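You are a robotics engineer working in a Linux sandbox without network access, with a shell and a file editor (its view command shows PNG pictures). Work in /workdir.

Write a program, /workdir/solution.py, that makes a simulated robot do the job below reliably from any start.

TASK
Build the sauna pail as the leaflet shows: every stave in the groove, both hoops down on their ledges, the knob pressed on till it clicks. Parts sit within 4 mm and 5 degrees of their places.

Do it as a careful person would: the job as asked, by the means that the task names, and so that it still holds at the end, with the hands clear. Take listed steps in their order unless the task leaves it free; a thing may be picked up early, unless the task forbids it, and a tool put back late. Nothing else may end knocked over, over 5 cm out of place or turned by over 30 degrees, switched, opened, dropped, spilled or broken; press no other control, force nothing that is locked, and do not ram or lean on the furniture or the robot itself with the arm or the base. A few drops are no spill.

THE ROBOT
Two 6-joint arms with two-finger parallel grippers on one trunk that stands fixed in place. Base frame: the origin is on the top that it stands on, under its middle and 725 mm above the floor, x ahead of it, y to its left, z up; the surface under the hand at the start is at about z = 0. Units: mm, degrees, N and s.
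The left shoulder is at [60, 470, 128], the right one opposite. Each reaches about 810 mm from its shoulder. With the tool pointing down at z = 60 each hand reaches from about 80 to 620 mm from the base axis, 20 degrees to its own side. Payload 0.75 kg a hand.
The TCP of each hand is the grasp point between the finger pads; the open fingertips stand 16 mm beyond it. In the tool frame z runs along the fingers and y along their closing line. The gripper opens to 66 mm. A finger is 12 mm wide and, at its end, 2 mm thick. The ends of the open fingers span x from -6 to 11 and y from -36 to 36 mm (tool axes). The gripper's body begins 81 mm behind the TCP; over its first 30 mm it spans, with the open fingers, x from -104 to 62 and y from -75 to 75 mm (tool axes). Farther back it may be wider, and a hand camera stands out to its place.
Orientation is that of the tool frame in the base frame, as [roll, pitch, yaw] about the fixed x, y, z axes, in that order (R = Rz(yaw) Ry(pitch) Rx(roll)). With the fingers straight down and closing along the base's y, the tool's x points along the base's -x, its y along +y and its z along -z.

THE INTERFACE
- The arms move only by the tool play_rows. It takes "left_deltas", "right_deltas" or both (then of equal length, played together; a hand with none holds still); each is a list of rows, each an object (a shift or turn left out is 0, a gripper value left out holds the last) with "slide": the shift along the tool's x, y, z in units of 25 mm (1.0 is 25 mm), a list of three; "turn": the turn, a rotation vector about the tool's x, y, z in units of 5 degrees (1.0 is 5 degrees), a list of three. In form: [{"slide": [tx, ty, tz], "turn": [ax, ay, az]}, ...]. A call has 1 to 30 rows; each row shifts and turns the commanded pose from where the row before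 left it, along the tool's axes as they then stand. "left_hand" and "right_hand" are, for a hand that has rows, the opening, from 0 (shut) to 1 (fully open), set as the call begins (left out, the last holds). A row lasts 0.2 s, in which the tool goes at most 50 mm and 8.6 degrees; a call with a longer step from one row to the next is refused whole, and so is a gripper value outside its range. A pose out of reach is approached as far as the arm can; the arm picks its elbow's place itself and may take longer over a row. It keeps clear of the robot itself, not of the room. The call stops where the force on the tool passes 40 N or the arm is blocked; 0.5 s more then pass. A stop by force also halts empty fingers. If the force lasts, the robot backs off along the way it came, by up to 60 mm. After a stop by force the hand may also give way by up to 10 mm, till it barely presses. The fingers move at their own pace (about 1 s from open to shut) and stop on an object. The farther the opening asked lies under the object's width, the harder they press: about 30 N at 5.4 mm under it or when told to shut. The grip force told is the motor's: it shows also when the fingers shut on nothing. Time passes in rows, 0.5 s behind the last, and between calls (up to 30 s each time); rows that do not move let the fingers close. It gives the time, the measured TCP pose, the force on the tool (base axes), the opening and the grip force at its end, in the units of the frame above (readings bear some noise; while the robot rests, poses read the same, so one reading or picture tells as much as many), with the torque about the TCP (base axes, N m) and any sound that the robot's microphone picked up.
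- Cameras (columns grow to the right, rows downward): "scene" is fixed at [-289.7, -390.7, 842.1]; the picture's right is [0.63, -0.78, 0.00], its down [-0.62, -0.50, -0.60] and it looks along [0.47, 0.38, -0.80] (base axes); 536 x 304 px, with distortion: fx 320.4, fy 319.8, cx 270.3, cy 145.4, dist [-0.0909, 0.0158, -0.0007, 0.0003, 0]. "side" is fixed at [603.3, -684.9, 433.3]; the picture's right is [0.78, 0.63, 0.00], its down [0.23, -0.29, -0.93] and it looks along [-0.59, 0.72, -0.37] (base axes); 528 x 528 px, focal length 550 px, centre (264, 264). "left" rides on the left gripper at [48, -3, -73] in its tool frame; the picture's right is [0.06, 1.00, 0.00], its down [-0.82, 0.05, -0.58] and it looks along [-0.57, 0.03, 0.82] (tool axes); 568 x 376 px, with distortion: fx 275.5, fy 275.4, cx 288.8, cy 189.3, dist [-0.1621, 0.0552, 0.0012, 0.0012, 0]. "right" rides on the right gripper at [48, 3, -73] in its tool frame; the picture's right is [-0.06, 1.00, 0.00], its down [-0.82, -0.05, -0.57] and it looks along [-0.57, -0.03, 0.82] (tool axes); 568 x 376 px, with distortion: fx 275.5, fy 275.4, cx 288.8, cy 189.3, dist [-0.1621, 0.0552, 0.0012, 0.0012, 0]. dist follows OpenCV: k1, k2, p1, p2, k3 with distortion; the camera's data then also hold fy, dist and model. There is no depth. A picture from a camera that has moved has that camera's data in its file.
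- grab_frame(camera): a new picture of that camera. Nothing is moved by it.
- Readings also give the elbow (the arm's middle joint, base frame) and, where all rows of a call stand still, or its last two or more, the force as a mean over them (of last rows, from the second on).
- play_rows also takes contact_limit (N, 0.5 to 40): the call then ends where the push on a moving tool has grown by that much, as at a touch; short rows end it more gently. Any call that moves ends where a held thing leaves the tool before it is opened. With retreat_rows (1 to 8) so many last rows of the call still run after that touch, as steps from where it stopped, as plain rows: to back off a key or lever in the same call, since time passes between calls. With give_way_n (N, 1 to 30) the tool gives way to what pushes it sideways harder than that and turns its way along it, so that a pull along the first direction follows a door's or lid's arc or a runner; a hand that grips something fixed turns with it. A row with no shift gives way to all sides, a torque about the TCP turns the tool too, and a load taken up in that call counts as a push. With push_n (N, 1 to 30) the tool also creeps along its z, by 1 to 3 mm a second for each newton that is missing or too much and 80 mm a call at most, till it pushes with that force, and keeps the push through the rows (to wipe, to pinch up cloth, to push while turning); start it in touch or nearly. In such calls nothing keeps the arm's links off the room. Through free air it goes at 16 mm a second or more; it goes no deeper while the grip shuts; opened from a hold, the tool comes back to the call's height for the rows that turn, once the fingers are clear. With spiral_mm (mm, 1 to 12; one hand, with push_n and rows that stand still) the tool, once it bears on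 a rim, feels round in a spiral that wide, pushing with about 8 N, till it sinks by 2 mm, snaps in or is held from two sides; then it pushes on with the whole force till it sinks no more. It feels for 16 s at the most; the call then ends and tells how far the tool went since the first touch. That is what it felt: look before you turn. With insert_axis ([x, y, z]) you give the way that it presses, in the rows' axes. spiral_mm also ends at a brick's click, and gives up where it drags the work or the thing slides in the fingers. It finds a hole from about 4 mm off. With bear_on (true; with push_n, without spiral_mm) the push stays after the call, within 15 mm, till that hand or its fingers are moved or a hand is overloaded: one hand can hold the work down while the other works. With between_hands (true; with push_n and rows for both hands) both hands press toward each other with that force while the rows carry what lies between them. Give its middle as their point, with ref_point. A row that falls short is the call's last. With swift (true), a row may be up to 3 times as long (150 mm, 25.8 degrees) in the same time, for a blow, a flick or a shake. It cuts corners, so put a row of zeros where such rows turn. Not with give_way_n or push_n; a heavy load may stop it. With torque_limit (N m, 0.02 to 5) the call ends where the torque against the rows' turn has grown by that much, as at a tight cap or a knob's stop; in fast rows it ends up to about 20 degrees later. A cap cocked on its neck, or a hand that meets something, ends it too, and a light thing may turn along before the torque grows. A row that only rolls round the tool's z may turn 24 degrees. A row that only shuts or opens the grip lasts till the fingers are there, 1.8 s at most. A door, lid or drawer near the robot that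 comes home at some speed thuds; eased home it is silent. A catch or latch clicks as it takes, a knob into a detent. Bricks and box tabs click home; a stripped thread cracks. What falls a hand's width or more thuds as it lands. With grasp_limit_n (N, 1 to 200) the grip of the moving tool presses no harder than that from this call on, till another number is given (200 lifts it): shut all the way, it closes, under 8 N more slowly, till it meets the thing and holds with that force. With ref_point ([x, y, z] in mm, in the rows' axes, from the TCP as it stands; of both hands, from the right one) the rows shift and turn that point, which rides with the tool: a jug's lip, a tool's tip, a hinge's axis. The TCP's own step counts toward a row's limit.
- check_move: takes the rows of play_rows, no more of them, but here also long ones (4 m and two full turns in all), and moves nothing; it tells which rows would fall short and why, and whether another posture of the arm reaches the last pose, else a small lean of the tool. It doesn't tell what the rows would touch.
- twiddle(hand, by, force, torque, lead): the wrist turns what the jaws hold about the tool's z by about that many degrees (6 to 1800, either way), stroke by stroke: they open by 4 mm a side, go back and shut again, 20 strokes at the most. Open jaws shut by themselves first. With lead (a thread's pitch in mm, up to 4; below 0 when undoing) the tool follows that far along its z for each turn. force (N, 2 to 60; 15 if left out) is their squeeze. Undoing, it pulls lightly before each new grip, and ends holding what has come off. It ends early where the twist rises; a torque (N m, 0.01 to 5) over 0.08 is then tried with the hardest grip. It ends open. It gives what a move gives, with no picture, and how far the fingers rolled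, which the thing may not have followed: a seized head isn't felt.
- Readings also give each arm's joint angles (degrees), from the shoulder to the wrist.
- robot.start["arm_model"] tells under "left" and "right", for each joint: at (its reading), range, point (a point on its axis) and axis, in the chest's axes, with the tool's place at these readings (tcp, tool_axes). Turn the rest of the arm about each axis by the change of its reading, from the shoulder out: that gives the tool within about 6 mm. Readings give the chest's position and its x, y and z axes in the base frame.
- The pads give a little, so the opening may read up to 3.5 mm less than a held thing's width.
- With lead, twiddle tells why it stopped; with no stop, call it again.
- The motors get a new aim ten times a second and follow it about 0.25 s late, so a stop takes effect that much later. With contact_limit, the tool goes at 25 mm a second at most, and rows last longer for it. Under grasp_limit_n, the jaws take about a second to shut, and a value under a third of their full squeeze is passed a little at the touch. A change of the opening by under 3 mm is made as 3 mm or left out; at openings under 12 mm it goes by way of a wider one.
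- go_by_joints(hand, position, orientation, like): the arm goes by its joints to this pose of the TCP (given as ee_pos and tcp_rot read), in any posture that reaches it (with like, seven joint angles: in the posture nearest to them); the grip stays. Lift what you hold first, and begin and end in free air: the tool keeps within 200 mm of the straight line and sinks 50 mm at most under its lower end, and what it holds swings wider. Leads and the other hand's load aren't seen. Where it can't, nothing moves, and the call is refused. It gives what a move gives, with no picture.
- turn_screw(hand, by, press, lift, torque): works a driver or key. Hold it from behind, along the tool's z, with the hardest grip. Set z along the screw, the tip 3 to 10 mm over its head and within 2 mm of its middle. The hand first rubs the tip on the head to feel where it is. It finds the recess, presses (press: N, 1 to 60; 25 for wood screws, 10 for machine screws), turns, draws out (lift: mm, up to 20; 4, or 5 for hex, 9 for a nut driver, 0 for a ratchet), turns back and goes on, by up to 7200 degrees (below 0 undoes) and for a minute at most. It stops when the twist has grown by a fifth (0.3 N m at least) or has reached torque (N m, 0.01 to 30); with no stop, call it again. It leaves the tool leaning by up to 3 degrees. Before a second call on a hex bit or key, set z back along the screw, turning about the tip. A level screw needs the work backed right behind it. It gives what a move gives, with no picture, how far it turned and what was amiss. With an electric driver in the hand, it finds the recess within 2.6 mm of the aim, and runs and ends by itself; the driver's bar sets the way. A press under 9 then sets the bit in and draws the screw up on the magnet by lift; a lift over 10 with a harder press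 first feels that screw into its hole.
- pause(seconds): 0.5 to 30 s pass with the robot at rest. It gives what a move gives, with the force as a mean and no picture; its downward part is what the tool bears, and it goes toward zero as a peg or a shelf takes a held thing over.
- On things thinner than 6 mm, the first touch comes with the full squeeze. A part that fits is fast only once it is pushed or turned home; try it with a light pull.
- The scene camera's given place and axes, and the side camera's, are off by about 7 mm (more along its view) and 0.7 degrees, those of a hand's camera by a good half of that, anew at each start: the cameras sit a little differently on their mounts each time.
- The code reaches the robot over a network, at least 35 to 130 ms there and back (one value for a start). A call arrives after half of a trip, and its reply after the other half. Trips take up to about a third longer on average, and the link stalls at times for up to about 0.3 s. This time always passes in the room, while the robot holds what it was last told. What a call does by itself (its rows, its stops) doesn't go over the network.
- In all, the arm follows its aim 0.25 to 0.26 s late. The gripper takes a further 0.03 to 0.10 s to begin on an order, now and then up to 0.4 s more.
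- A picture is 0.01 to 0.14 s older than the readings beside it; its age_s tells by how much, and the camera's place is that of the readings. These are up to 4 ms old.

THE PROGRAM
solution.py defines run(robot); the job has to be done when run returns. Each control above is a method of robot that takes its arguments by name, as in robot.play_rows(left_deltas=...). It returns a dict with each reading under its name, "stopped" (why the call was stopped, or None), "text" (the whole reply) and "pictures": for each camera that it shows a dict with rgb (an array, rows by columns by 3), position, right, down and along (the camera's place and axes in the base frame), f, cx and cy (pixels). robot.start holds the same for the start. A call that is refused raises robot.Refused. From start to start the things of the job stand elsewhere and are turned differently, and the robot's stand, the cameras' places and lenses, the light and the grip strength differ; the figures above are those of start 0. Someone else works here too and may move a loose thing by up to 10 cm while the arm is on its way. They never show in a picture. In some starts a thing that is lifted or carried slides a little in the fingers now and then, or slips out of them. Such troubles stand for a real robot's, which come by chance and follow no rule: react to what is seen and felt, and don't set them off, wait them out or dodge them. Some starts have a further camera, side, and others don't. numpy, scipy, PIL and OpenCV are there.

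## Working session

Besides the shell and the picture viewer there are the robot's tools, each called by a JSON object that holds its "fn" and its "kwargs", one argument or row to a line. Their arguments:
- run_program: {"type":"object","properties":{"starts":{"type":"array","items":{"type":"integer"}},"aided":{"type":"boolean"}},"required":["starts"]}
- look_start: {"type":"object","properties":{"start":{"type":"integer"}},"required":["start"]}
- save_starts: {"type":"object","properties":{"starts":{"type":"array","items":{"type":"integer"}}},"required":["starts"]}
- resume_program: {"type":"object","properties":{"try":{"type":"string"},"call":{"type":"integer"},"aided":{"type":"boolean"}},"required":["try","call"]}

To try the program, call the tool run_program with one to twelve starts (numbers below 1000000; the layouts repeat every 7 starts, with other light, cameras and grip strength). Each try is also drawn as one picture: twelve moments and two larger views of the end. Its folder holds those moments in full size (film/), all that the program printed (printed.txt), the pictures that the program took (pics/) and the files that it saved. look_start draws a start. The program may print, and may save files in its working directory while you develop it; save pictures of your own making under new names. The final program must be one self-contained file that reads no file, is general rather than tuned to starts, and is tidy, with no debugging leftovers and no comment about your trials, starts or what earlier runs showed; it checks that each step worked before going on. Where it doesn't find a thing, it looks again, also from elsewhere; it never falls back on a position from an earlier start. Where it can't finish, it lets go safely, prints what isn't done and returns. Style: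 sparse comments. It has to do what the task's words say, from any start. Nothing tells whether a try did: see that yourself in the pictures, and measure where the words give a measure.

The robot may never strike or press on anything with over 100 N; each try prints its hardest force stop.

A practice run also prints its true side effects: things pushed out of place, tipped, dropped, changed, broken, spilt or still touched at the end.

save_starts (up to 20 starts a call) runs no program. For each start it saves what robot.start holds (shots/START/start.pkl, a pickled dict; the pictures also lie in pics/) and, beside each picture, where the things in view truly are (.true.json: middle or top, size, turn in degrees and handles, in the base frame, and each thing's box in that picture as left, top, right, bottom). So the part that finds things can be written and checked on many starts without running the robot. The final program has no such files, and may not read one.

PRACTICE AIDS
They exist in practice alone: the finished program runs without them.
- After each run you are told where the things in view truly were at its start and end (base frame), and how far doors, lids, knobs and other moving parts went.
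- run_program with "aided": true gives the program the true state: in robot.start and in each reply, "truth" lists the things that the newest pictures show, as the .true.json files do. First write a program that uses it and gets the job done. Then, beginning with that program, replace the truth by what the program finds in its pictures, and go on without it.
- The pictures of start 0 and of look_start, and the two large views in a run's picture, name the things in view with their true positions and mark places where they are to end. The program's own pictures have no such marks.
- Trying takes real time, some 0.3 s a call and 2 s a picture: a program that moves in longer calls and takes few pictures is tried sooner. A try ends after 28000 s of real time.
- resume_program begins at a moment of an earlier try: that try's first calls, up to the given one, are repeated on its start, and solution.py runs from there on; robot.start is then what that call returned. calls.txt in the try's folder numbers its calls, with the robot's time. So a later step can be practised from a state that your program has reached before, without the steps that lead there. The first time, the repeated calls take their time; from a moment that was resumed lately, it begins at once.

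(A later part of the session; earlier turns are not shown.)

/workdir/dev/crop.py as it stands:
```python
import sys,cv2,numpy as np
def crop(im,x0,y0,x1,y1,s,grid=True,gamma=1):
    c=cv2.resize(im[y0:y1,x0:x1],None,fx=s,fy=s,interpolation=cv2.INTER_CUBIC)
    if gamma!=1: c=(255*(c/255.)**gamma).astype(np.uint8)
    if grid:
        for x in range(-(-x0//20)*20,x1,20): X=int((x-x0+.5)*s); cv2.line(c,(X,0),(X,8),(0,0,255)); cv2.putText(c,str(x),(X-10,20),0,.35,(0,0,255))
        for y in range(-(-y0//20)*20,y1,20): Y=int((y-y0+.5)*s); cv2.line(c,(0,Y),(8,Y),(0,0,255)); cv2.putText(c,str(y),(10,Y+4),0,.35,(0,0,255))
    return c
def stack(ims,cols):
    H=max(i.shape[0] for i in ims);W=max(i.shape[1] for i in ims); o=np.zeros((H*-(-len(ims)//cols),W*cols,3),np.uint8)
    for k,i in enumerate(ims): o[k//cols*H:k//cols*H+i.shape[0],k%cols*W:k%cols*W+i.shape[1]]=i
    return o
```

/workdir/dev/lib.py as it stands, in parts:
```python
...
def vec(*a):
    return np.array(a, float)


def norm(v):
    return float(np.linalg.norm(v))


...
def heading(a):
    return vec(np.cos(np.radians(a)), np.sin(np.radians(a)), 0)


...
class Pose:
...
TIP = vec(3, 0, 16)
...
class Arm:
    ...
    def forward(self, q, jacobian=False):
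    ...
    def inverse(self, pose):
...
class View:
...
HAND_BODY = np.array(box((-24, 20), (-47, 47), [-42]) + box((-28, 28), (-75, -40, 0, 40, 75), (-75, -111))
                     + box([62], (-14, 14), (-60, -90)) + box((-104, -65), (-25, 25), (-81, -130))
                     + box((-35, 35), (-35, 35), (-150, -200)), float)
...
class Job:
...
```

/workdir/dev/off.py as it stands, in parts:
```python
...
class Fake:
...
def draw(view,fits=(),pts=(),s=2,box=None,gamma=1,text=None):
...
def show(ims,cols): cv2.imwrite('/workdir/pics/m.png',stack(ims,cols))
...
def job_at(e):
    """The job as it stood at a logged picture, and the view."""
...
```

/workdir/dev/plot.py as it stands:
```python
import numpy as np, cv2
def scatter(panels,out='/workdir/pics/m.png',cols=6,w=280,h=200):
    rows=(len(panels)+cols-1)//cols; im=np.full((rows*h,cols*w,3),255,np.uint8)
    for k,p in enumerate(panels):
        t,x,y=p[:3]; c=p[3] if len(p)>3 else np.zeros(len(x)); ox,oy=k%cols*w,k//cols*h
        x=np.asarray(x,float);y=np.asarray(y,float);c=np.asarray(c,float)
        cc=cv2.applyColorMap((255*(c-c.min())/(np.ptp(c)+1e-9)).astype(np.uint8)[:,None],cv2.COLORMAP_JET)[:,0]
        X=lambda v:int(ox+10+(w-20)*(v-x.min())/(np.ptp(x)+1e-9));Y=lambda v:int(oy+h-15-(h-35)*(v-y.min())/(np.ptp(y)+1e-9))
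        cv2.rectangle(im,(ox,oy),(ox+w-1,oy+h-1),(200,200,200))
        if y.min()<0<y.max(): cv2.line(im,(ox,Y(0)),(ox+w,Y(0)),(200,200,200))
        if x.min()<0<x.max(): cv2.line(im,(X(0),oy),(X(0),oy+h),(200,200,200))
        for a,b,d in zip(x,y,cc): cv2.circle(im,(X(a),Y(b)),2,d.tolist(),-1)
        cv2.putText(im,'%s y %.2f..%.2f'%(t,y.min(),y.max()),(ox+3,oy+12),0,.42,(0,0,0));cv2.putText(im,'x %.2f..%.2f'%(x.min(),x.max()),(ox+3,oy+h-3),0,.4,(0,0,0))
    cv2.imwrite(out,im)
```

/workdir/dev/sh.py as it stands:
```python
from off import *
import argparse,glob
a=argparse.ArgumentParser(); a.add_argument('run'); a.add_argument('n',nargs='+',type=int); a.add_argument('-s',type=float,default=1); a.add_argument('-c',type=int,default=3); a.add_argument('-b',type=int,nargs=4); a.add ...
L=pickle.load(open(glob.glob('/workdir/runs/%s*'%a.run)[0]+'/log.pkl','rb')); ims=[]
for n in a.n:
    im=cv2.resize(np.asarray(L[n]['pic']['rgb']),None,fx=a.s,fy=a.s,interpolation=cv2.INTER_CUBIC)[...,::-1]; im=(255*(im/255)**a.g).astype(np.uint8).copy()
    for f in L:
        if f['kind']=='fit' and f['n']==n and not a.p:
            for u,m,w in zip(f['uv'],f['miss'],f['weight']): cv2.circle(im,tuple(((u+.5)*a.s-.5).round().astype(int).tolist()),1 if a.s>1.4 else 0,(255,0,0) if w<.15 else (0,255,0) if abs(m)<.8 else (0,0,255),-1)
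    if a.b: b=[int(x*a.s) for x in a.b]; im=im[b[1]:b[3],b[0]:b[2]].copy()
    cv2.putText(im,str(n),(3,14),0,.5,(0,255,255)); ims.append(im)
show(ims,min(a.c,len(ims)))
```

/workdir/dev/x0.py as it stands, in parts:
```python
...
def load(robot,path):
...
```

{"fn": "run_program", "kwargs": {
  "starts": [41,42,43,44,45,46,47,48,49,50,51,52],
  "aided": true
}}

```text
start 41: the program ran to its end; ended at 922 s after 537 calls; force stops 0; side effects: none; picture: runs/040_start41/film.png
truly, at the start (base frame, mm): pail bottom middle [162.0, -15.0, 16.0], turned -88.0 degrees; handle stave middle [264.0, 226.0, 111.0], turned -95.0 degrees; stave middle [260.0, 176.0, 76.0], turned -95.0 degrees; stave middle [256.0, 126.0, 76.0], turned -95.0 degrees; stave middle [204.0, 231.0, 76.0], turned -95.0 degrees; stave middle [200.0, 181.0, 76.0], turned -95.0 degrees; stave middle [196.0, 131.0, 76.0], turned -95.0 degrees; stave middle [238.0, -197.0, 76.0], turned -91.0 degrees; stave middle [238.0, -247.0, 76.0], turned -91.0 degrees; stave middle [237.0, -297.0, 76.0], turned -91.0 degrees; stave middle [178.0, -197.0, 76.0], turned -91.0 degrees; stave middle [178.0, -247.0, 76.0], turned -91.0 degrees; stave middle [177.0, -297.0, 76.0], turned -91.0 degrees; copper hoop middle [23.0, 238.0, 9.0], turned -97.0 degrees; black hoop middle [23.0, -262.0, 9.0], turned -93.0 degrees; grip knob middle [30.0, -118.0, 14.0], turned -83.0 degrees
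truly, at the end (base frame, mm): pail bottom middle [225.0, -19.0, 16.0], turned -75.0 degrees; handle stave middle [306.0, 4.0, 105.0], turned 16.0 degrees; stave middle [166.0, 40.0, 70.0], turned 135.0 degrees; stave middle [145.0, 3.0, 70.0], turned 165.0 degrees; stave middle [204.0, 62.0, 70.0], turned 105.0 degrees; stave middle [247.0, 62.0, 70.0], turned 75.0 degrees; stave middle [284.0, 40.0, 70.0], turned 46.0 degrees; stave middle [248.0, -99.0, 70.0], turned -75.0 degrees; stave middle [285.0, -76.0, 70.0], turned -44.0 degrees; stave middle [306.0, -39.0, 70.0], turned -14.0 degrees; stave middle [145.0, -41.0, 70.0], turned -164.0 degrees; stave middle [167.0, -78.0, 70.0], turned -134.0 degrees; stave middle [204.0, -99.0, 70.0], turned -105.0 degrees; copper hoop middle [225.0, -19.0, 73.0], turned -8.0 degrees; black hoop middle [226.0, -19.0, 113.0], turned 178.0 degrees; grip knob middle [302.0, 3.0, 205.0], turned -172.0 degrees
The pail is built.

start 42: the program ran to its end; ended at 867 s after 514 calls; force stops 0; side effects: none; picture: runs/040_start42/film.png
truly, at the start (base frame, mm): pail bottom middle [186.0, 13.0, 16.0], turned -77.0 degrees; handle stave middle [258.0, 278.0, 111.0], turned -101.0 degrees; stave middle [249.0, 229.0, 76.0], turned -101.0 degrees; stave middle [239.0, 180.0, 76.0], turned -101.0 degrees; stave middle [199.0, 289.0, 76.0], turned -101.0 degrees; stave middle [190.0, 240.0, 76.0], turned -101.0 degrees; stave middle [180.0, 191.0, 76.0], turned -101.0 degrees; stave middle [247.0, -223.0, 76.0], turned -97.0 degrees; stave middle [241.0, -272.0, 76.0], turned -97.0 degrees; stave middle [235.0, -322.0, 76.0], turned -97.0 degrees; stave middle [188.0, -215.0, 76.0], turned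 -97.0 degrees; stave middle [182.0, -265.0, 76.0], turned -97.0 degrees; stave middle [175.0, -314.0, 76.0], turned -97.0 degrees; copper hoop middle [38.0, 254.0, 9.0], turned -89.0 degrees; black hoop middle [23.0, -251.0, 9.0], turned -84.0 degrees; grip knob middle [18.0, -95.0, 14.0], turned -94.0 degrees
truly, at the end (base frame, mm): pail bottom middle [240.0, -1.0, 16.0], turned -75.0 degrees; handle stave middle [320.0, 21.0, 105.0], turned 15.0 degrees; stave middle [182.0, 57.0, 70.0], turned 135.0 degrees; stave middle [160.0, 20.0, 70.0], turned 165.0 degrees; stave middle [218.0, 78.0, 70.0], turned 105.0 degrees; stave middle [261.0, 79.0, 70.0], turned 76.0 degrees; stave middle [298.0, 58.0, 70.0], turned 46.0 degrees; stave middle [321.0, -22.0, 70.0], turned -15.0 degrees; stave middle [299.0, -60.0, 70.0], turned -45.0 degrees; stave middle [261.0, -81.0, 70.0], turned -75.0 degrees; stave middle [218.0, -80.0, 70.0], turned -105.0 degrees; stave middle [181.0, -59.0, 70.0], turned -135.0 degrees; stave middle [160.0, -22.0, 70.0], turned -166.0 degrees; copper hoop middle [241.0, -2.0, 73.0], turned -10.0 degrees; black hoop middle [241.0, -2.0, 113.0], turned -135.0 degrees; grip knob middle [317.0, 20.0, 205.0], turned 169.0 degrees
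The pail is built.

start 43: the program ran to its end; ended at 941 s after 556 calls; force stops 0; side effects: none; picture: runs/040_start43/film.png
truly, at the start (base frame, mm): pail bottom middle [207.0, -26.0, 16.0], turned -95.0 degrees; handle stave middle [319.0, 233.0, 111.0], turned -106.0 degrees; stave middle [306.0, 185.0, 76.0], turned -106.0 degrees; stave middle [292.0, 137.0, 76.0], turned -106.0 degrees; stave middle [261.0, 249.0, 76.0], turned -106.0 degrees; stave middle [248.0, 201.0, 76.0], turned -106.0 degrees; stave middle [234.0, 153.0, 76.0], turned -106.0 degrees; stave middle [323.0, -232.0, 76.0], turned -93.0 degrees; stave middle [321.0, -282.0, 76.0], turned -93.0 degrees; stave middle [319.0, -332.0, 76.0], turned -93.0 degrees; stave middle [263.0, -229.0, 76.0], turned -93.0 degrees; stave middle [261.0, -279.0, 76.0], turned -93.0 degrees; stave middle [259.0, -329.0, 76.0], turned -93.0 degrees; copper hoop middle [73.0, 193.0, 9.0], turned -90.0 degrees; black hoop middle [71.0, -279.0, 9.0], turned -100.0 degrees; grip knob middle [67.0, -137.0, 14.0], turned -73.0 degrees
truly, at the end (base frame, mm): pail bottom middle [239.0, -13.0, 16.0], turned -75.0 degrees; handle stave middle [319.0, 8.0, 105.0], turned 15.0 degrees; stave middle [180.0, 46.0, 70.0], turned 134.0 degrees; stave middle [159.0, 9.0, 70.0], turned 164.0 degrees; stave middle [217.0, 67.0, 70.0], turned 105.0 degrees; stave middle [260.0, 67.0, 70.0], turned 75.0 degrees; stave middle [297.0, 46.0, 70.0], turned 45.0 degrees; stave middle [319.0, -36.0, 70.0], turned -16.0 degrees; stave middle [297.0, -72.0, 70.0], turned -46.0 degrees; stave middle [259.0, -92.0, 70.0], turned -75.0 degrees; stave middle [216.0, -92.0, 70.0], turned -106.0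 degrees; stave middle [178.0, -70.0, 70.0], turned -135.0 degrees; stave middle [158.0, -33.0, 70.0], turned -166.0 degrees; copper hoop middle [238.0, -14.0, 73.0], turned -2.0 degrees; black hoop middle [239.0, -14.0, 113.0], turned 170.0 degrees; grip knob middle [315.0, 7.0, 205.0], turned -152.0 degrees
The pail is built.

start 44: the program ran to its end; ended at 873 s after 524 calls; force stops 0; side effects: none; picture: runs/040_start44/film.png
truly, at the start (base frame, mm): pail bottom middle [218.0, -51.0, 16.0], turned -94.0 degrees; handle stave middle [312.0, 208.0, 111.0], turned -97.0 degrees; stave middle [306.0, 159.0, 76.0], turned -97.0 degrees; stave middle [300.0, 109.0, 76.0], turned -97.0 degrees; stave middle [253.0, 216.0, 76.0], turned -97.0 degrees; stave middle [247.0, 166.0, 76.0], turned -97.0 degrees; stave middle [241.0, 116.0, 76.0], turned -97.0 degrees; stave middle [310.0, -255.0, 76.0], turned -99.0 degrees; stave middle [302.0, -304.0, 76.0], turned -99.0 degrees; stave middle [295.0, -354.0, 76.0], turned -99.0 degrees; stave middle [250.0, -246.0, 76.0], turned -99.0 degrees; stave middle [243.0, -295.0, 76.0], turned -99.0 degrees; stave middle [235.0, -344.0, 76.0], turned -99.0 degrees; copper hoop middle [81.0, 200.0, 9.0], turned -100.0 degrees; black hoop middle [78.0, -279.0, 9.0], turned -80.0 degrees; grip knob middle [32.0, -126.0, 14.0], turned -89.0 degrees
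truly, at the end (base frame, mm): pail bottom middle [234.0, -44.0, 16.0], turned -73.0 degrees; handle stave middle [313.0, -22.0, 105.0], turned 17.0 degrees; stave middle [174.0, 12.0, 70.0], turned 137.0 degrees; stave middle [153.0, -27.0, 70.0], turned 167.0 degrees; stave middle [211.0, 34.0, 70.0], turned 107.0 degrees; stave middle [254.0, 36.0, 70.0], turned 77.0 degrees; stave middle [292.0, 15.0, 70.0], turned 47.0 degrees; stave middle [315.0, -64.0, 70.0], turned -13.0 degrees; stave middle [294.0, -101.0, 70.0], turned -43.0 degrees; stave middle [258.0, -124.0, 70.0], turned -73.0 degrees; stave middle [215.0, -125.0, 70.0], turned -104.0 degrees; stave middle [178.0, -105.0, 70.0], turned -133.0 degrees; stave middle [155.0, -69.0, 70.0], turned -163.0 degrees; copper hoop middle [235.0, -46.0, 73.0], turned -9.0 degrees; black hoop middle [235.0, -46.0, 113.0], turned -170.0 degrees; grip knob middle [309.0, -23.0, 205.0], turned -174.0 degrees
The pail is built.

start 45: the program ran to its end; ended at 926 s after 540 calls; force stops 0; side effects: none; picture: runs/040_start45/film.png
truly, at the start (base frame, mm): pail bottom middle [203.0, -39.0, 16.0], turned -99.0 degrees; handle stave middle [320.0, 242.0, 111.0], turned -91.0 degrees; stave middle [320.0, 192.0, 76.0], turned -91.0 degrees; stave middle [319.0, 142.0, 76.0], turned -91.0 degrees; stave middle [260.0, 243.0, 76.0], turned -91.0 degrees; stave middle [260.0, 193.0, 76.0], turned -91.0 degrees; stave middle [259.0, 143.0, 76.0], turned -91.0 degrees; stave middle [310.0, -261.0, 76.0], turned -107.0 degrees; stave middle [296.0, -309.0, 76.0], turned -107.0 degrees; stave middle [282.0, -357.0, 76.0], turned -107.0 degrees; stave middle [253.0, -244.0, 76.0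], turned -107.0 degrees; stave middle [238.0, -292.0, 76.0], turned -107.0 degrees; stave middle [224.0, -340.0, 76.0], turned -107.0 degrees; copper hoop middle [82.0, 199.0, 9.0], turned -104.0 degrees; black hoop middle [62.0, -266.0, 9.0], turned -90.0 degrees; grip knob middle [-1.0, -117.0, 14.0], turned -90.0 degrees
truly, at the end (base frame, mm): pail bottom middle [239.0, -13.0, 16.0], turned -72.0 degrees; handle stave middle [317.0, 12.0, 105.0], turned 18.0 degrees; stave middle [177.0, 43.0, 70.0], turned 137.0 degrees; stave middle [158.0, 5.0, 70.0], turned 168.0 degrees; stave middle [213.0, 66.0, 70.0], turned 108.0 degrees; stave middle [256.0, 68.0, 70.0], turned 78.0 degrees; stave middle [294.0, 48.0, 70.0], turned 48.0 degrees; stave middle [320.0, -31.0, 70.0], turned -12.0 degrees; stave middle [300.0, -69.0, 70.0], turned -42.0 degrees; stave middle [263.0, -91.0, 70.0], turned -72.0 degrees; stave middle [220.0, -93.0, 70.0], turned -102.0 degrees; stave middle [182.0, -74.0, 70.0], turned -132.0 degrees; stave middle [160.0, -38.0, 70.0], turned -161.0 degrees; copper hoop middle [238.0, -14.0, 73.0], turned -16.0 degrees; black hoop middle [239.0, -14.0, 113.0], turned -178.0 degrees; grip knob middle [313.0, 11.0, 205.0], turned 160.0 degrees
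The pail is built.

start 46: the program ran to its end; ended at 1045 s after 609 calls; force stops 0; side effects: none; picture: runs/040_start46/film.png
truly, at the start (base frame, mm): pail bottom middle [219.0, -53.0, 16.0], turned -90.0 degrees; handle stave middle [301.0, 198.0, 111.0], turned -95.0 degrees; stave middle [297.0, 148.0, 76.0], turned -95.0 degrees; stave middle [293.0, 98.0, 76.0], turned -95.0 degrees; stave middle [241.0, 203.0, 76.0], turned -95.0 degrees; stave middle [237.0, 153.0, 76.0], turned -95.0 degrees; stave middle [233.0, 103.0, 76.0], turned -95.0 degrees; stave middle [300.0, -250.0, 76.0], turned -88.0 degrees; stave middle [302.0, -300.0, 76.0], turned -88.0 degrees; stave middle [304.0, -350.0, 76.0], turned -88.0 degrees; stave middle [240.0, -252.0, 76.0], turned -88.0 degrees; stave middle [242.0, -302.0, 76.0], turned -88.0 degrees; stave middle [244.0, -352.0, 76.0], turned -88.0 degrees; copper hoop middle [85.0, 207.0, 9.0], turned -94.0 degrees; black hoop middle [86.0, -271.0, 9.0], turned -91.0 degrees; grip knob middle [5.0, -121.0, 14.0], turned -112.0 degrees
truly, at the end (base frame, mm): pail bottom middle [234.0, -49.0, 16.0], turned -76.0 degrees; handle stave middle [315.0, -28.0, 105.0], turned 15.0 degrees; stave middle [177.0, 11.0, 70.0], turned 134.0 degrees; stave middle [155.0, -26.0, 70.0], turned 163.0 degrees; stave middle [215.0, 31.0, 70.0], turned 103.0 degrees; stave middle [257.0, 30.0, 70.0], turned 74.0 degrees; stave middle [294.0, 9.0, 70.0], turned 45.0 degrees; stave middle [256.0, -129.0, 70.0], turned -76.0 degrees; stave middle [294.0, -108.0, 70.0], turned -45.0 degrees; stave middle [315.0, -71.0, 70.0], turned -15.0 degrees; stave middle [154.0, -71.0, 70.0], turned -166.0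 degrees; stave middle [175.0, -108.0, 70.0], turned -136.0 degrees; stave middle [213.0, -129.0, 70.0], turned -106.0 degrees; copper hoop middle [235.0, -50.0, 73.0], turned -7.0 degrees; black hoop middle [235.0, -50.0, 113.0], turned 179.0 degrees; grip knob middle [311.0, -29.0, 205.0], turned 153.0 degrees
Trying again, as the left hand met something on its way down.
Trying again, as the copper hoop has slid in the fingers.
The pail is built.

start 47: the program ran to its end; ended at 860 s after 509 calls; force stops 0; side effects: none; picture: runs/040_start47/film.png
truly, at the start (base frame, mm): pail bottom middle [212.0, -37.0, 16.0], turned -86.0 degrees; handle stave middle [311.0, 251.0, 111.0], turned -105.0 degrees; stave middle [298.0, 202.0, 76.0], turned -105.0 degrees; stave middle [285.0, 154.0, 76.0], turned -105.0 degrees; stave middle [253.0, 266.0, 76.0], turned -105.0 degrees; stave middle [240.0, 218.0, 76.0], turned -105.0 degrees; stave middle [227.0, 170.0, 76.0], turned -105.0 degrees; stave middle [288.0, -264.0, 76.0], turned -91.0 degrees; stave middle [287.0, -314.0, 76.0], turned -91.0 degrees; stave middle [286.0, -364.0, 76.0], turned -91.0 degrees; stave middle [228.0, -262.0, 76.0], turned -91.0 degrees; stave middle [227.0, -312.0, 76.0], turned -91.0 degrees; stave middle [226.0, -362.0, 76.0], turned -91.0 degrees; copper hoop middle [72.0, 201.0, 9.0], turned -92.0 degrees; black hoop middle [71.0, -277.0, 9.0], turned -93.0 degrees; grip knob middle [3.0, -134.0, 14.0], turned -85.0 degrees
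truly, at the end (base frame, mm): pail bottom middle [232.0, -11.0, 16.0], turned -74.0 degrees; handle stave middle [311.0, 13.0, 105.0], turned 17.0 degrees; stave middle [152.0, 8.0, 70.0], turned 167.0 degrees; stave middle [172.0, 46.0, 70.0], turned 137.0 degrees; stave middle [208.0, 68.0, 70.0], turned 107.0 degrees; stave middle [251.0, 70.0, 70.0], turned 77.0 degrees; stave middle [289.0, 49.0, 70.0], turned 47.0 degrees; stave middle [313.0, -30.0, 70.0], turned -14.0 degrees; stave middle [293.0, -67.0, 70.0], turned -44.0 degrees; stave middle [256.0, -89.0, 70.0], turned -74.0 degrees; stave middle [213.0, -90.0, 70.0], turned -104.0 degrees; stave middle [175.0, -71.0, 70.0], turned -133.0 degrees; stave middle [153.0, -35.0, 70.0], turned -163.0 degrees; copper hoop middle [233.0, -12.0, 73.0], turned -3.0 degrees; black hoop middle [233.0, -11.0, 113.0], turned 177.0 degrees; grip knob middle [308.0, 12.0, 205.0], turned 173.0 degrees
The pail is built.

start 48: the program ran to its end; ended at 874 s after 519 calls; force stops 1, the hardest at 47 N; side effects: none; picture: runs/040_start48/film.png
truly, at the start (base frame, mm): pail bottom middle [162.0, -15.0, 16.0], turned -88.0 degrees; handle stave middle [264.0, 226.0, 111.0], turned -95.0 degrees; stave middle [260.0, 176.0, 76.0], turned -95.0 degrees; stave middle [256.0, 126.0, 76.0], turned -95.0 degrees; stave middle [204.0, 231.0, 76.0], turned -95.0 degrees; stave middle [200.0, 181.0, 76.0], turned -95.0 degrees; stave middle [196.0, 131.0, 76.0], turned -95.0 degrees; stave middle [238.0, -197.0, 76.0], turned -91.0 degrees; stave middle [238.0, -247.0, 76.0], turned -91.0 degrees; stave middle [237.0, -297.0, 76.0], turned -91.0 degrees; stave middle [178.0, -197.0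, 76.0], turned -91.0 degrees; stave middle [178.0, -247.0, 76.0], turned -91.0 degrees; stave middle [177.0, -297.0, 76.0], turned -91.0 degrees; copper hoop middle [23.0, 238.0, 9.0], turned -97.0 degrees; black hoop middle [23.0, -262.0, 9.0], turned -93.0 degrees; grip knob middle [30.0, -118.0, 14.0], turned -83.0 degrees
truly, at the end (base frame, mm): pail bottom middle [229.0, -27.0, 16.0], turned -76.0 degrees; handle stave middle [309.0, -7.0, 105.0], turned 15.0 degrees; stave middle [172.0, 33.0, 70.0], turned 133.0 degrees; stave middle [149.0, -4.0, 70.0], turned 163.0 degrees; stave middle [209.0, 53.0, 70.0], turned 104.0 degrees; stave middle [252.0, 52.0, 70.0], turned 74.0 degrees; stave middle [289.0, 30.0, 70.0], turned 44.0 degrees; stave middle [250.0, -108.0, 70.0], turned -75.0 degrees; stave middle [287.0, -86.0, 70.0], turned -46.0 degrees; stave middle [309.0, -50.0, 70.0], turned -15.0 degrees; stave middle [149.0, -49.0, 70.0], turned -166.0 degrees; stave middle [169.0, -86.0, 70.0], turned -136.0 degrees; stave middle [207.0, -107.0, 70.0], turned -106.0 degrees; copper hoop middle [229.0, -28.0, 73.0], turned -38.0 degrees; black hoop middle [229.0, -28.0, 113.0], turned 178.0 degrees; grip knob middle [305.0, -8.0, 205.0], turned -173.0 degrees
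Trying again, as the left hand met something on its way down.
The pail is built.

start 49: the program ran to its end; ended at 888 s after 527 calls; force stops 0; side effects: none; picture: runs/040_start49/film.png
truly, at the start (base frame, mm): pail bottom middle [186.0, 13.0, 16.0], turned -77.0 degrees; handle stave middle [258.0, 278.0, 111.0], turned -101.0 degrees; stave middle [249.0, 229.0, 76.0], turned -101.0 degrees; stave middle [239.0, 180.0, 76.0], turned -101.0 degrees; stave middle [199.0, 289.0, 76.0], turned -101.0 degrees; stave middle [190.0, 240.0, 76.0], turned -101.0 degrees; stave middle [180.0, 191.0, 76.0], turned -101.0 degrees; stave middle [247.0, -223.0, 76.0], turned -97.0 degrees; stave middle [241.0, -272.0, 76.0], turned -97.0 degrees; stave middle [235.0, -322.0, 76.0], turned -97.0 degrees; stave middle [188.0, -215.0, 76.0], turned -97.0 degrees; stave middle [182.0, -265.0, 76.0], turned -97.0 degrees; stave middle [175.0, -314.0, 76.0], turned -97.0 degrees; copper hoop middle [38.0, 254.0, 9.0], turned -89.0 degrees; black hoop middle [23.0, -251.0, 9.0], turned -84.0 degrees; grip knob middle [18.0, -95.0, 14.0], turned -94.0 degrees
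truly, at the end (base frame, mm): pail bottom middle [241.0, -2.0, 16.0], turned -75.0 degrees; handle stave middle [321.0, 20.0, 105.0], turned 15.0 degrees; stave middle [183.0, 57.0, 70.0], turned 135.0 degrees; stave middle [161.0, 20.0, 70.0], turned 165.0 degrees; stave middle [220.0, 78.0, 70.0], turned 105.0 degrees; stave middle [262.0, 78.0, 70.0], turned 76.0 degrees; stave middle [300.0, 57.0, 70.0], turned 45.0 degrees; stave middle [322.0, -23.0, 70.0], turned -14.0 degrees; stave middle [301.0, -60.0, 70.0], turned -44.0 degrees; stave middle [264.0, -82.0, 70.0], turned -75.0 degrees; stave middle [221.0, -82.0, 70.0], turned -105.0 degrees; stave middle [183.0, -62.0, 70.0], turned -134.0 degrees; stave middle [161.0, -24.0, 70.0], turned -165.0 degrees; copper hoop middle [241.0, -2.0, 73.0], turned -10.0 degrees; black hoop middle [241.0, -3.0, 113.0], turned -136.0 degrees; grip knob middle [318.0, 19.0, 205.0], turned 166.0 degrees
The pail is built.

start 50: the program ran to its end; ended at 866 s after 507 calls; force stops 0; side effects: none; picture: runs/040_start50/film.png
truly, at the start (base frame, mm): pail bottom middle [207.0, -26.0, 16.0], turned -95.0 degrees; handle stave middle [319.0, 233.0, 111.0], turned -106.0 degrees; stave middle [306.0, 185.0, 76.0], turned -106.0 degrees; stave middle [292.0, 137.0, 76.0], turned -106.0 degrees; stave middle [261.0, 249.0, 76.0], turned -106.0 degrees; stave middle [248.0, 201.0, 76.0], turned -106.0 degrees; stave middle [234.0, 153.0, 76.0], turned -106.0 degrees; stave middle [323.0, -232.0, 76.0], turned -93.0 degrees; stave middle [321.0, -282.0, 76.0], turned -93.0 degrees; stave middle [319.0, -332.0, 76.0], turned -93.0 degrees; stave middle [263.0, -229.0, 76.0], turned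 -93.0 degrees; stave middle [261.0, -279.0, 76.0], turned -93.0 degrees; stave middle [259.0, -329.0, 76.0], turned -93.0 degrees; copper hoop middle [73.0, 193.0, 9.0], turned -90.0 degrees; black hoop middle [71.0, -279.0, 9.0], turned -100.0 degrees; grip knob middle [67.0, -137.0, 14.0], turned -73.0 degrees
truly, at the end (base frame, mm): pail bottom middle [239.0, -14.0, 16.0], turned -73.0 degrees; handle stave middle [318.0, 11.0, 105.0], turned 18.0 degrees; stave middle [179.0, 43.0, 70.0], turned 136.0 degrees; stave middle [159.0, 6.0, 70.0], turned 167.0 degrees; stave middle [215.0, 66.0, 70.0], turned 107.0 degrees; stave middle [258.0, 67.0, 70.0], turned 77.0 degrees; stave middle [296.0, 47.0, 70.0], turned 48.0 degrees; stave middle [320.0, -32.0, 70.0], turned -13.0 degrees; stave middle [300.0, -70.0, 70.0], turned -44.0 degrees; stave middle [264.0, -93.0, 70.0], turned -73.0 degrees; stave middle [220.0, -93.0, 70.0], turned -103.0 degrees; stave middle [181.0, -73.0, 70.0], turned -133.0 degrees; stave middle [159.0, -37.0, 70.0], turned -163.0 degrees; copper hoop middle [239.0, -15.0, 73.0], turned -1.0 degrees; black hoop middle [239.0, -14.0, 113.0], turned 170.0 degrees; grip knob middle [315.0, 10.0, 205.0], turned -152.0 degrees
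The pail is built.

start 51: the program ran to its end; ended at 871 s after 505 calls; force stops 0; side effects: none; picture: runs/040_start51/film.png
truly, at the start (base frame, mm): pail bottom middle [218.0, -51.0, 16.0], turned -94.0 degrees; handle stave middle [312.0, 208.0, 111.0], turned -97.0 degrees; stave middle [306.0, 159.0, 76.0], turned -97.0 degrees; stave middle [300.0, 109.0, 76.0], turned -97.0 degrees; stave middle [253.0, 216.0, 76.0], turned -97.0 degrees; stave middle [247.0, 166.0, 76.0], turned -97.0 degrees; stave middle [241.0, 116.0, 76.0], turned -97.0 degrees; stave middle [310.0, -255.0, 76.0], turned -99.0 degrees; stave middle [302.0, -304.0, 76.0], turned -99.0 degrees; stave middle [295.0, -354.0, 76.0], turned -99.0 degrees; stave middle [250.0, -246.0, 76.0], turned -99.0 degrees; stave middle [243.0, -295.0, 76.0], turned -99.0 degrees; stave middle [235.0, -344.0, 76.0], turned -99.0 degrees; copper hoop middle [81.0, 200.0, 9.0], turned -100.0 degrees; black hoop middle [78.0, -279.0, 9.0], turned -80.0 degrees; grip knob middle [32.0, -126.0, 14.0], turned -89.0 degrees
truly, at the end (base frame, mm): pail bottom middle [233.0, -43.0, 16.0], turned -74.0 degrees; handle stave middle [313.0, -19.0, 105.0], turned 17.0 degrees; stave middle [173.0, 14.0, 70.0], turned 136.0 degrees; stave middle [153.0, -23.0, 70.0], turned 166.0 degrees; stave middle [210.0, 37.0, 70.0], turned 106.0 degrees; stave middle [253.0, 38.0, 70.0], turned 76.0 degrees; stave middle [290.0, 17.0, 70.0], turned 46.0 degrees; stave middle [314.0, -62.0, 70.0], turned -13.0 degrees; stave middle [294.0, -100.0, 70.0], turned -43.0 degrees; stave middle [258.0, -122.0, 70.0], turned -74.0 degrees; stave middle [215.0, -123.0, 70.0], turned -104.0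 degrees; stave middle [177.0, -104.0, 70.0], turned -133.0 degrees; stave middle [154.0, -68.0, 70.0], turned -164.0 degrees; copper hoop middle [233.0, -43.0, 73.0], turned -11.0 degrees; black hoop middle [233.0, -43.0, 113.0], turned -171.0 degrees; grip knob middle [309.0, -20.0, 205.0], turned -179.0 degrees
The pail is built.

start 52: the program ran to its end; ended at 880 s after 515 calls; force stops 0; side effects: none; picture: runs/040_start52/film.png
truly, at the start (base frame, mm): pail bottom middle [203.0, -39.0, 16.0], turned -99.0 degrees; handle stave middle [320.0, 242.0, 111.0], turned -91.0 degrees; stave middle [320.0, 192.0, 76.0], turned -91.0 degrees; stave middle [319.0, 142.0, 76.0], turned -91.0 degrees; stave middle [260.0, 243.0, 76.0], turned -91.0 degrees; stave middle [260.0, 193.0, 76.0], turned -91.0 degrees; stave middle [259.0, 143.0, 76.0], turned -91.0 degrees; stave middle [310.0, -261.0, 76.0], turned -107.0 degrees; stave middle [296.0, -309.0, 76.0], turned -107.0 degrees; stave middle [282.0, -357.0, 76.0], turned -107.0 degrees; stave middle [253.0, -244.0, 76.0], turned -107.0 degrees; stave middle [238.0, -292.0, 76.0], turned -107.0 degrees; stave middle [224.0, -340.0, 76.0], turned -107.0 degrees; copper hoop middle [82.0, 199.0, 9.0], turned -104.0 degrees; black hoop middle [62.0, -266.0, 9.0], turned -90.0 degrees; grip knob middle [-1.0, -117.0, 14.0], turned -90.0 degrees
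truly, at the end (base frame, mm): pail bottom middle [239.0, -12.0, 16.0], turned -73.0 degrees; handle stave middle [319.0, 11.0, 105.0], turned 17.0 degrees; stave middle [179.0, 44.0, 70.0], turned 137.0 degrees; stave middle [159.0, 6.0, 70.0], turned 167.0 degrees; stave middle [215.0, 67.0, 70.0], turned 107.0 degrees; stave middle [258.0, 69.0, 70.0], turned 77.0 degrees; stave middle [296.0, 48.0, 70.0], turned 46.0 degrees; stave middle [320.0, -32.0, 70.0], turned -13.0 degrees; stave middle [300.0, -69.0, 70.0], turned -43.0 degrees; stave middle [262.0, -91.0, 70.0], turned -73.0 degrees; stave middle [220.0, -92.0, 70.0], turned -103.0 degrees; stave middle [182.0, -72.0, 70.0], turned -133.0 degrees; stave middle [160.0, -36.0, 70.0], turned -163.0 degrees; copper hoop middle [239.0, -12.0, 73.0], turned -16.0 degrees; black hoop middle [239.0, -13.0, 113.0], turned 179.0 degrees; grip knob middle [315.0, 10.0, 205.0], turned 159.0 degrees
The pail is built.
```

```bash
cd /workdir/dev; python3 rep.py 040 | cut -c1-520 | grep -v "^#"; cd ../runs; for s in 46 48; do grep -B9 "met something" 040_start$s/notes.txt | cut -c1-170; echo; done; grep -B8 "has slid" 040_start46/notes.txt | cut -c1-150
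```

```text
   2 drags | 0:t10 [0.72 y1 z-4] | 5:t26 [0.50 y1 z-0] | hoop !lim s0 e-4.3 on.66 on.85 z84 t14 | ease on.83 on.75 z64 t1 | hoop s0 e-1.5 on.93 on.89 z103 t1 | knob d6 snap
   !! path beyond limits [ 56.37  48.61  11.23   0.09 121.98  56.36] [ 56.37  51.86  11.23    ; 2 drags | 6:t18 [0.78 y4 z1] | 7:t10 P0.49/34 | 8:t10 P0.38/24 | hoop s2 e-2.0 on.89 on.60 z64 t0 | hoop !lim s-1 e-4.8 on.96 on.60 z104 t1 | knob d6 snap
   3 drags | 0:t10 [0.73 y0 z-5] p0=0.57 | 6:t10 [0.67 y-13 z-2] [0.71 y12 z3] | 7:t10 [0.66 y-3 z-5] [0.76 y1 z4] P0.48/13 | 8:t10 [0.62 y-14 z-3] d5 [0.38 y0 z0] d7 [0.56 y5 z4] d8 [0.79 y13 z1] | hoop s0 e-1.4 on.77 on.68 z64 t0 | hoop s-2 e-7.0 on.90 W0.62/160 on.71 z103 t1 | knob d7 snap
   !! path beyond limits [ 53.77  20.52  11.23   0.33  79.88 -37.41] [ 63.75  52.39  70.56  2 ; 2 drags | 4:t10 [0.86 y-2 z-13] d-1 | 5:t26 [0.54 y0 z0] | 7:t10 P0.50/25 | 8:t10 P0.54/31 [0.50 y-2 z0] d1 P0.51/27 | hoop s1 e-1.5 on.91 on.53 z64 t0 | hoop s-1 e-2.8 on.91 on.77 z102 t1 | knob d5 snap
   5 drags | 6:t14 [0.81 y4 z1] | 7:t10 [0.82 y6 z2] | 8:t10 P0.54/38 | hoop s-2 e-1.1 on.72 on.73 z64 t1 | hoop s-0 e-4.9 on.95 on.76 z103 t1 | knob d5 snap
   2 drags | 0:t14 [0.77 y0 z5] | 3:t8 !reach d-4 !reach !reach <the left hand met something on its way down> | 3:t8 [0.86 y-1 z-11] | hoop s-5 <the copper hoop has slid in the fingers> | hoop s1 e-3.4 on.84 on.86 z85 t13 | ease on.91 on.87 z83 t13 | ease on.84 on.64 z63 t1 | hoop s-1 e-5.7 on.96 on.89 z103 t1 | knob d6 snap
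   2 drags | hoop s-0 e-1.2 on.87 on.68 z63 t0 | hoop s-1 e-2.5 on.93 on.84 z102 t1 | knob d6 snap
   2 drags | 0:t10 [0.71 y4 z1] | 5:t26 [0.79 y1 z-4] | hoop !lim !stop <the left hand met something on its way down> | hoop s1 e-0.8 on.83 on.94 z63 t0 | hoop s-0 e-3.3 on.95 on.84 z103 t1 | knob d5 snap
   2 drags | 7:t10 P0.51/19 | 8:t10 P0.53/10 P0.37/18 | hoop s1 e-5.0 on.85 on.84 z64 t1 | hoop !lim s0 e-6.2 on.96 on.73 z103 t1 | knob d-2 d6 snap
   2 drags | 8:t10 P0.53/33 | 9:t10 [0.54 y2 z-2] | hoop s-1 e-2.2 on.94 on.74 z63 t1 | hoop s0 e-5.0 on.97 on.69 z103 t1 | knob d4 snap
   !! path beyond limits [ 54.93  17.73  11.23   0.23  78.23 -36.92] [ 65.03  51.93  74.8   2 ; 2 drags | 2:t10 [0.79 y-1 z4] | 8:t10 P0.54/33 | hoop s1 e-1.2 on.85 on.82 z63 t0 | hoop s-1 e-1.4 on.95 on.92 z103 t1 | knob d6 snap
   3 drags | 0:t10 [0.70 y3 z-4] | 5:t20 [0.53 y1 z-0] | 8:t10 P0.43/13 P0.53/35 | hoop s0 e-1.5 on.81 on.92 z64 t1 | hoop s-0 e-3.7 on.90 on.79 z103 t1 | knob d5 snap
   pic 393 left call 167
   in hand 0.87 143 [0.1  0.08 0.09] [-0.01 -0.05  0.03] +- [0.08 0.18 0.22]
   pail 0.93 113 [238.01 -52.68  31.63] [ 0.06 -0.03 14.28] +- [0.28 0.21 0.31]
   placed 2 0.95 20 [ 2.23 -3.1  -1.16] [-0.14  0.2   0.53]
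   aside {-1: np.float64(-2.8752794459395887)}
   !! left ["left hand out of reach, approached as far as the arm can: row 1 (row 1: the arm would meet the robot's body; short by 5.0 mm and 0.0 degrees)"]
     inch [-0. -0. -4.] -> [ 0.9  -0.64  5.22] [-0.84 -0.04  0.29]
   !! left ["left hand out of reach, approached as far as the arm can: row 1 (row 1: the arm would meet the robot's body; short by 6.0 mm and 0.0 degrees)"]
     inch [-0. -0. -3.] -> [ 0.29 -0.53  8.03] [-0.81 -0.02  0.32]
   TROUBLE the left hand met something on its way down

   pic 905 left call 389
   hoop copper hoop 0.95 175 [ 17.38 236.77  -4.77]
== hoop (np.float64(24.0), -1, 20) 40.00 90
   !! path beyond limits [  71.2   -31.34  112.24   -1.83   71.95 -161.58] [ 89.29 -12.26 137.12  21.27  95.28  66.94]
   pic 912 left call 392
   near 0.91 63 69 [ 0.37 -0.67 -1.49]
     inch [-0. -0. -9.] -> [-0.42 -1.11  4.22] [-0.36  0.29 -0.48]
   !! left ['stopped in row 2 (left hand): the force on the tool passed its limit at 47 N (the readings are from after the stop); the commanded pose is now the measured o
     inch [-0. -0. -7.] -> [-0.24 -1.03 11.34] [-0.52  0.47 -0.58]
   TROUBLE the left hand met something on its way down

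   near 0.59 36 61 [-1.89  1.28 -0.6 ]
     inch [-0. -0. -9.] -> [ 0.78 -0.23 -0.38] [-0.35 -0.54  0.24]
     inch [-0. -0. -7.] -> [-0.02 -0.26  0.73] [-0.36 -0.56  0.47]
     inch [-0. -0. -4.] -> [-0.15 -1.2   0.04] [-0.25 -0.54  0.51]
   tip [176.93 205.56   3.04]
   width 2.30
   pic 1022 left call 441
   lifted 0.84 32 -5.07 [ 3.01 -0.54 -0.07]
   TROUBLE the copper hoop has slid in the fingers
```

```bash
cd /workdir/dev; cat > t_a.py <<'E'
from off import *
import glob
A={'left':Job(Fake(0)).left,'right':Job(Fake(0)).right}
bad=[];ok=[]
for r in sorted(glob.glob('/workdir/runs/03[579]_*')+glob.glob('/workdir/runs/040*')):
    for e in pickle.load(open(r+'/log.pkl','rb')):
        if e['kind']=='move':
            a=A[e['h']]; q=a.inverse(Pose(*e['cmd'])); t=e['rep']['text']
            if "meet the robot's body" in t: bad.append((r[14:],e['h'],q,e['q']))
            elif q[0]>74.5: ok.append(np.r_[q,e['q'][0]])
for b in bad: print(*b)
ok=np.array(ok); print(len(ok))
for lo in range(-40,60,10):
    m=(ok[:,1]>=lo)&(ok[:,1]<lo+10)
    if m.any(): i=ok[m][:,0].argmax(); print(lo,m.sum(),ok[m][i])
E
python3 t_a.py; cd ..; python3 dev/sh.py 040_start48 905 912 -c 2 -s 1.2
```

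```text
039_start27 right [  71.14  -20.85  156.4     3.09   44.64 -166.47] [  71.55  -21.95  155.46    2.83   45.99 -166.15]
040_start46 left [ 76.93  23.23  74.75 -14.11  82.48  92.15] [ 76.7   23.21  72.9  -13.82  84.92  91.43]
040_start46 left [ 76.81  22.32  73.73 -13.96  83.92  91.38] [ 76.65  21.79  73.49 -13.88  84.2   90.86]
040_start46 left [ 76.8   21.79  74.58 -13.9   83.17  91.33] [ 76.71  21.78  73.53 -13.87  84.21  90.94]
1137
-40 8 [ 76.55 -33.02 130.38   4.95  81.27 -91.19  76.31]
-30 1 [ 75.2  -29.2  128.66   8.48  80.32 -99.76  75.53]
-20 5 [ 74.71 -14.37 146.43  10.94  32.96 -35.39  74.65]
-10 2 [ 74.84  -2.41  87.83 -26.38  81.9   69.64  74.65]
0 202 [ 76.15   8.97  70.93   7.53  82.09 -22.27  76.01]
10 780 [ 76.51  19.03  70.02 -14.16  88.42  90.13  76.7 ]
20 139 [ 76.91  22.98  73.61 -14.07  83.83  91.79  76.7 ]
```

View /workdir/pics/m.png

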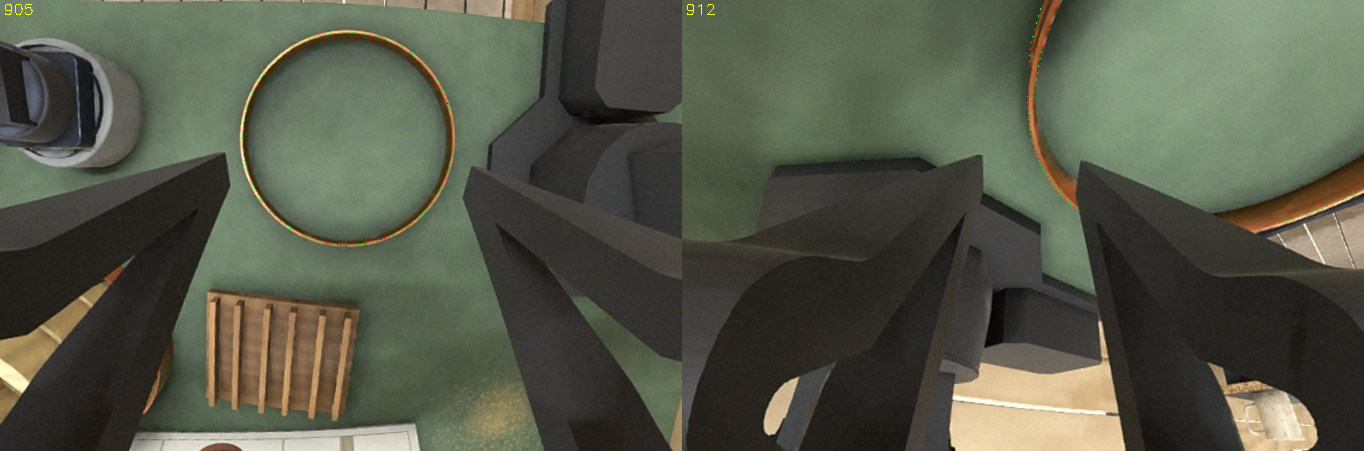

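```bash
cd /workdir/dev; cat > t_b.py <<'E'
from off import *
L=pickle.load(open('/workdir/runs/040_start48/log.pkl','rb'))
J,arm,v=job_at(L[912])
for e in L[912:925]:
    if e['kind']=='move':
        T=arm.forward(e['q']+L[912]['off']); P=T(HAND_BODY); d=np.linalg.norm(P[:,:2]-arm.shoulder[:2],axis=1); i=np.argsort(d)[:4]
        print(e['q'],T(TIP),e['rep']['left_force'],[(HAND_BODY[k].astype(int).tolist(),int(d[k]),int(P[k,2])) for k in i])
c=lambda r,z,s=1:np.array([vec(60,470*s,z)+r*heading(a) for a in range(0,360,3)])
ims=[draw(job_at(L[n])[2],pts=[c(100,0),c(60,70),c(60,160)],s=1.2,gamma=.6) for n in (905,912)]
st=Fake(0).start['pictures']
for k,b,s in (('scene',(280,150,536,304),2.6),('side',None,.85)):
    if k in st: ims.append(draw(View(st[k]),pts=[c(r,z,s_) for s_ in(1,-1) for r,z in ((100,0),(60,70),(60,160))],s=s,gamma=.6,box=b))
show(ims,2)
E
python3 t_b.py
```

```text
[  73.22   -6.85  140.07    7.72   63.64 -162.79] [ 86.29 293.02  24.97] [-0.4, -0.5, 6.2] [([-104, -25, -81], 108, 152), ([-104, -25, -130], 122, 198), ([-65, -25, -81], 139, 139), ([-104, 25, -81], 145, 152)]
[  72.91   -6.14  140.54    8.06   62.34 -163.77] [ 86.4  292.84  20.09] [2.8, -0.7, 31.9] [([-104, -25, -81], 108, 147), ([-104, -25, -130], 121, 193), ([-65, -25, -81], 139, 134), ([-104, 25, -81], 144, 147)]
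[  72.71   -6.22  140.6     8.19   62.32 -164.19] [ 86.58 292.91  20.21] [2.9, -2.5, 4.7] [([-104, -25, -81], 107, 147), ([-104, -25, -130], 121, 193), ([-65, -25, -81], 138, 134), ([-104, 25, -81], 143, 148)]
[  72.74  -14.16  135.61    7.52   74.28 -162.39] [ 87.21 291.15  73.41] [1.0, -3.0, -8.6] [([-104, -25, -81], 107, 199), ([-104, -25, -130], 120, 245), ([-65, -25, -81], 139, 186), ([-104, 25, -81], 143, 200)]
[  72.82  -22.68  109.      7.73  108.42 -157.52] [ 87.26 291.38 242.82] [-0.5, -2.5, -7.9] [([-104, -25, -81], 106, 368), ([-104, -25, -130], 118, 414), ([-65, -25, -81], 137, 355), ([-104, 25, -81], 142, 369)]
```

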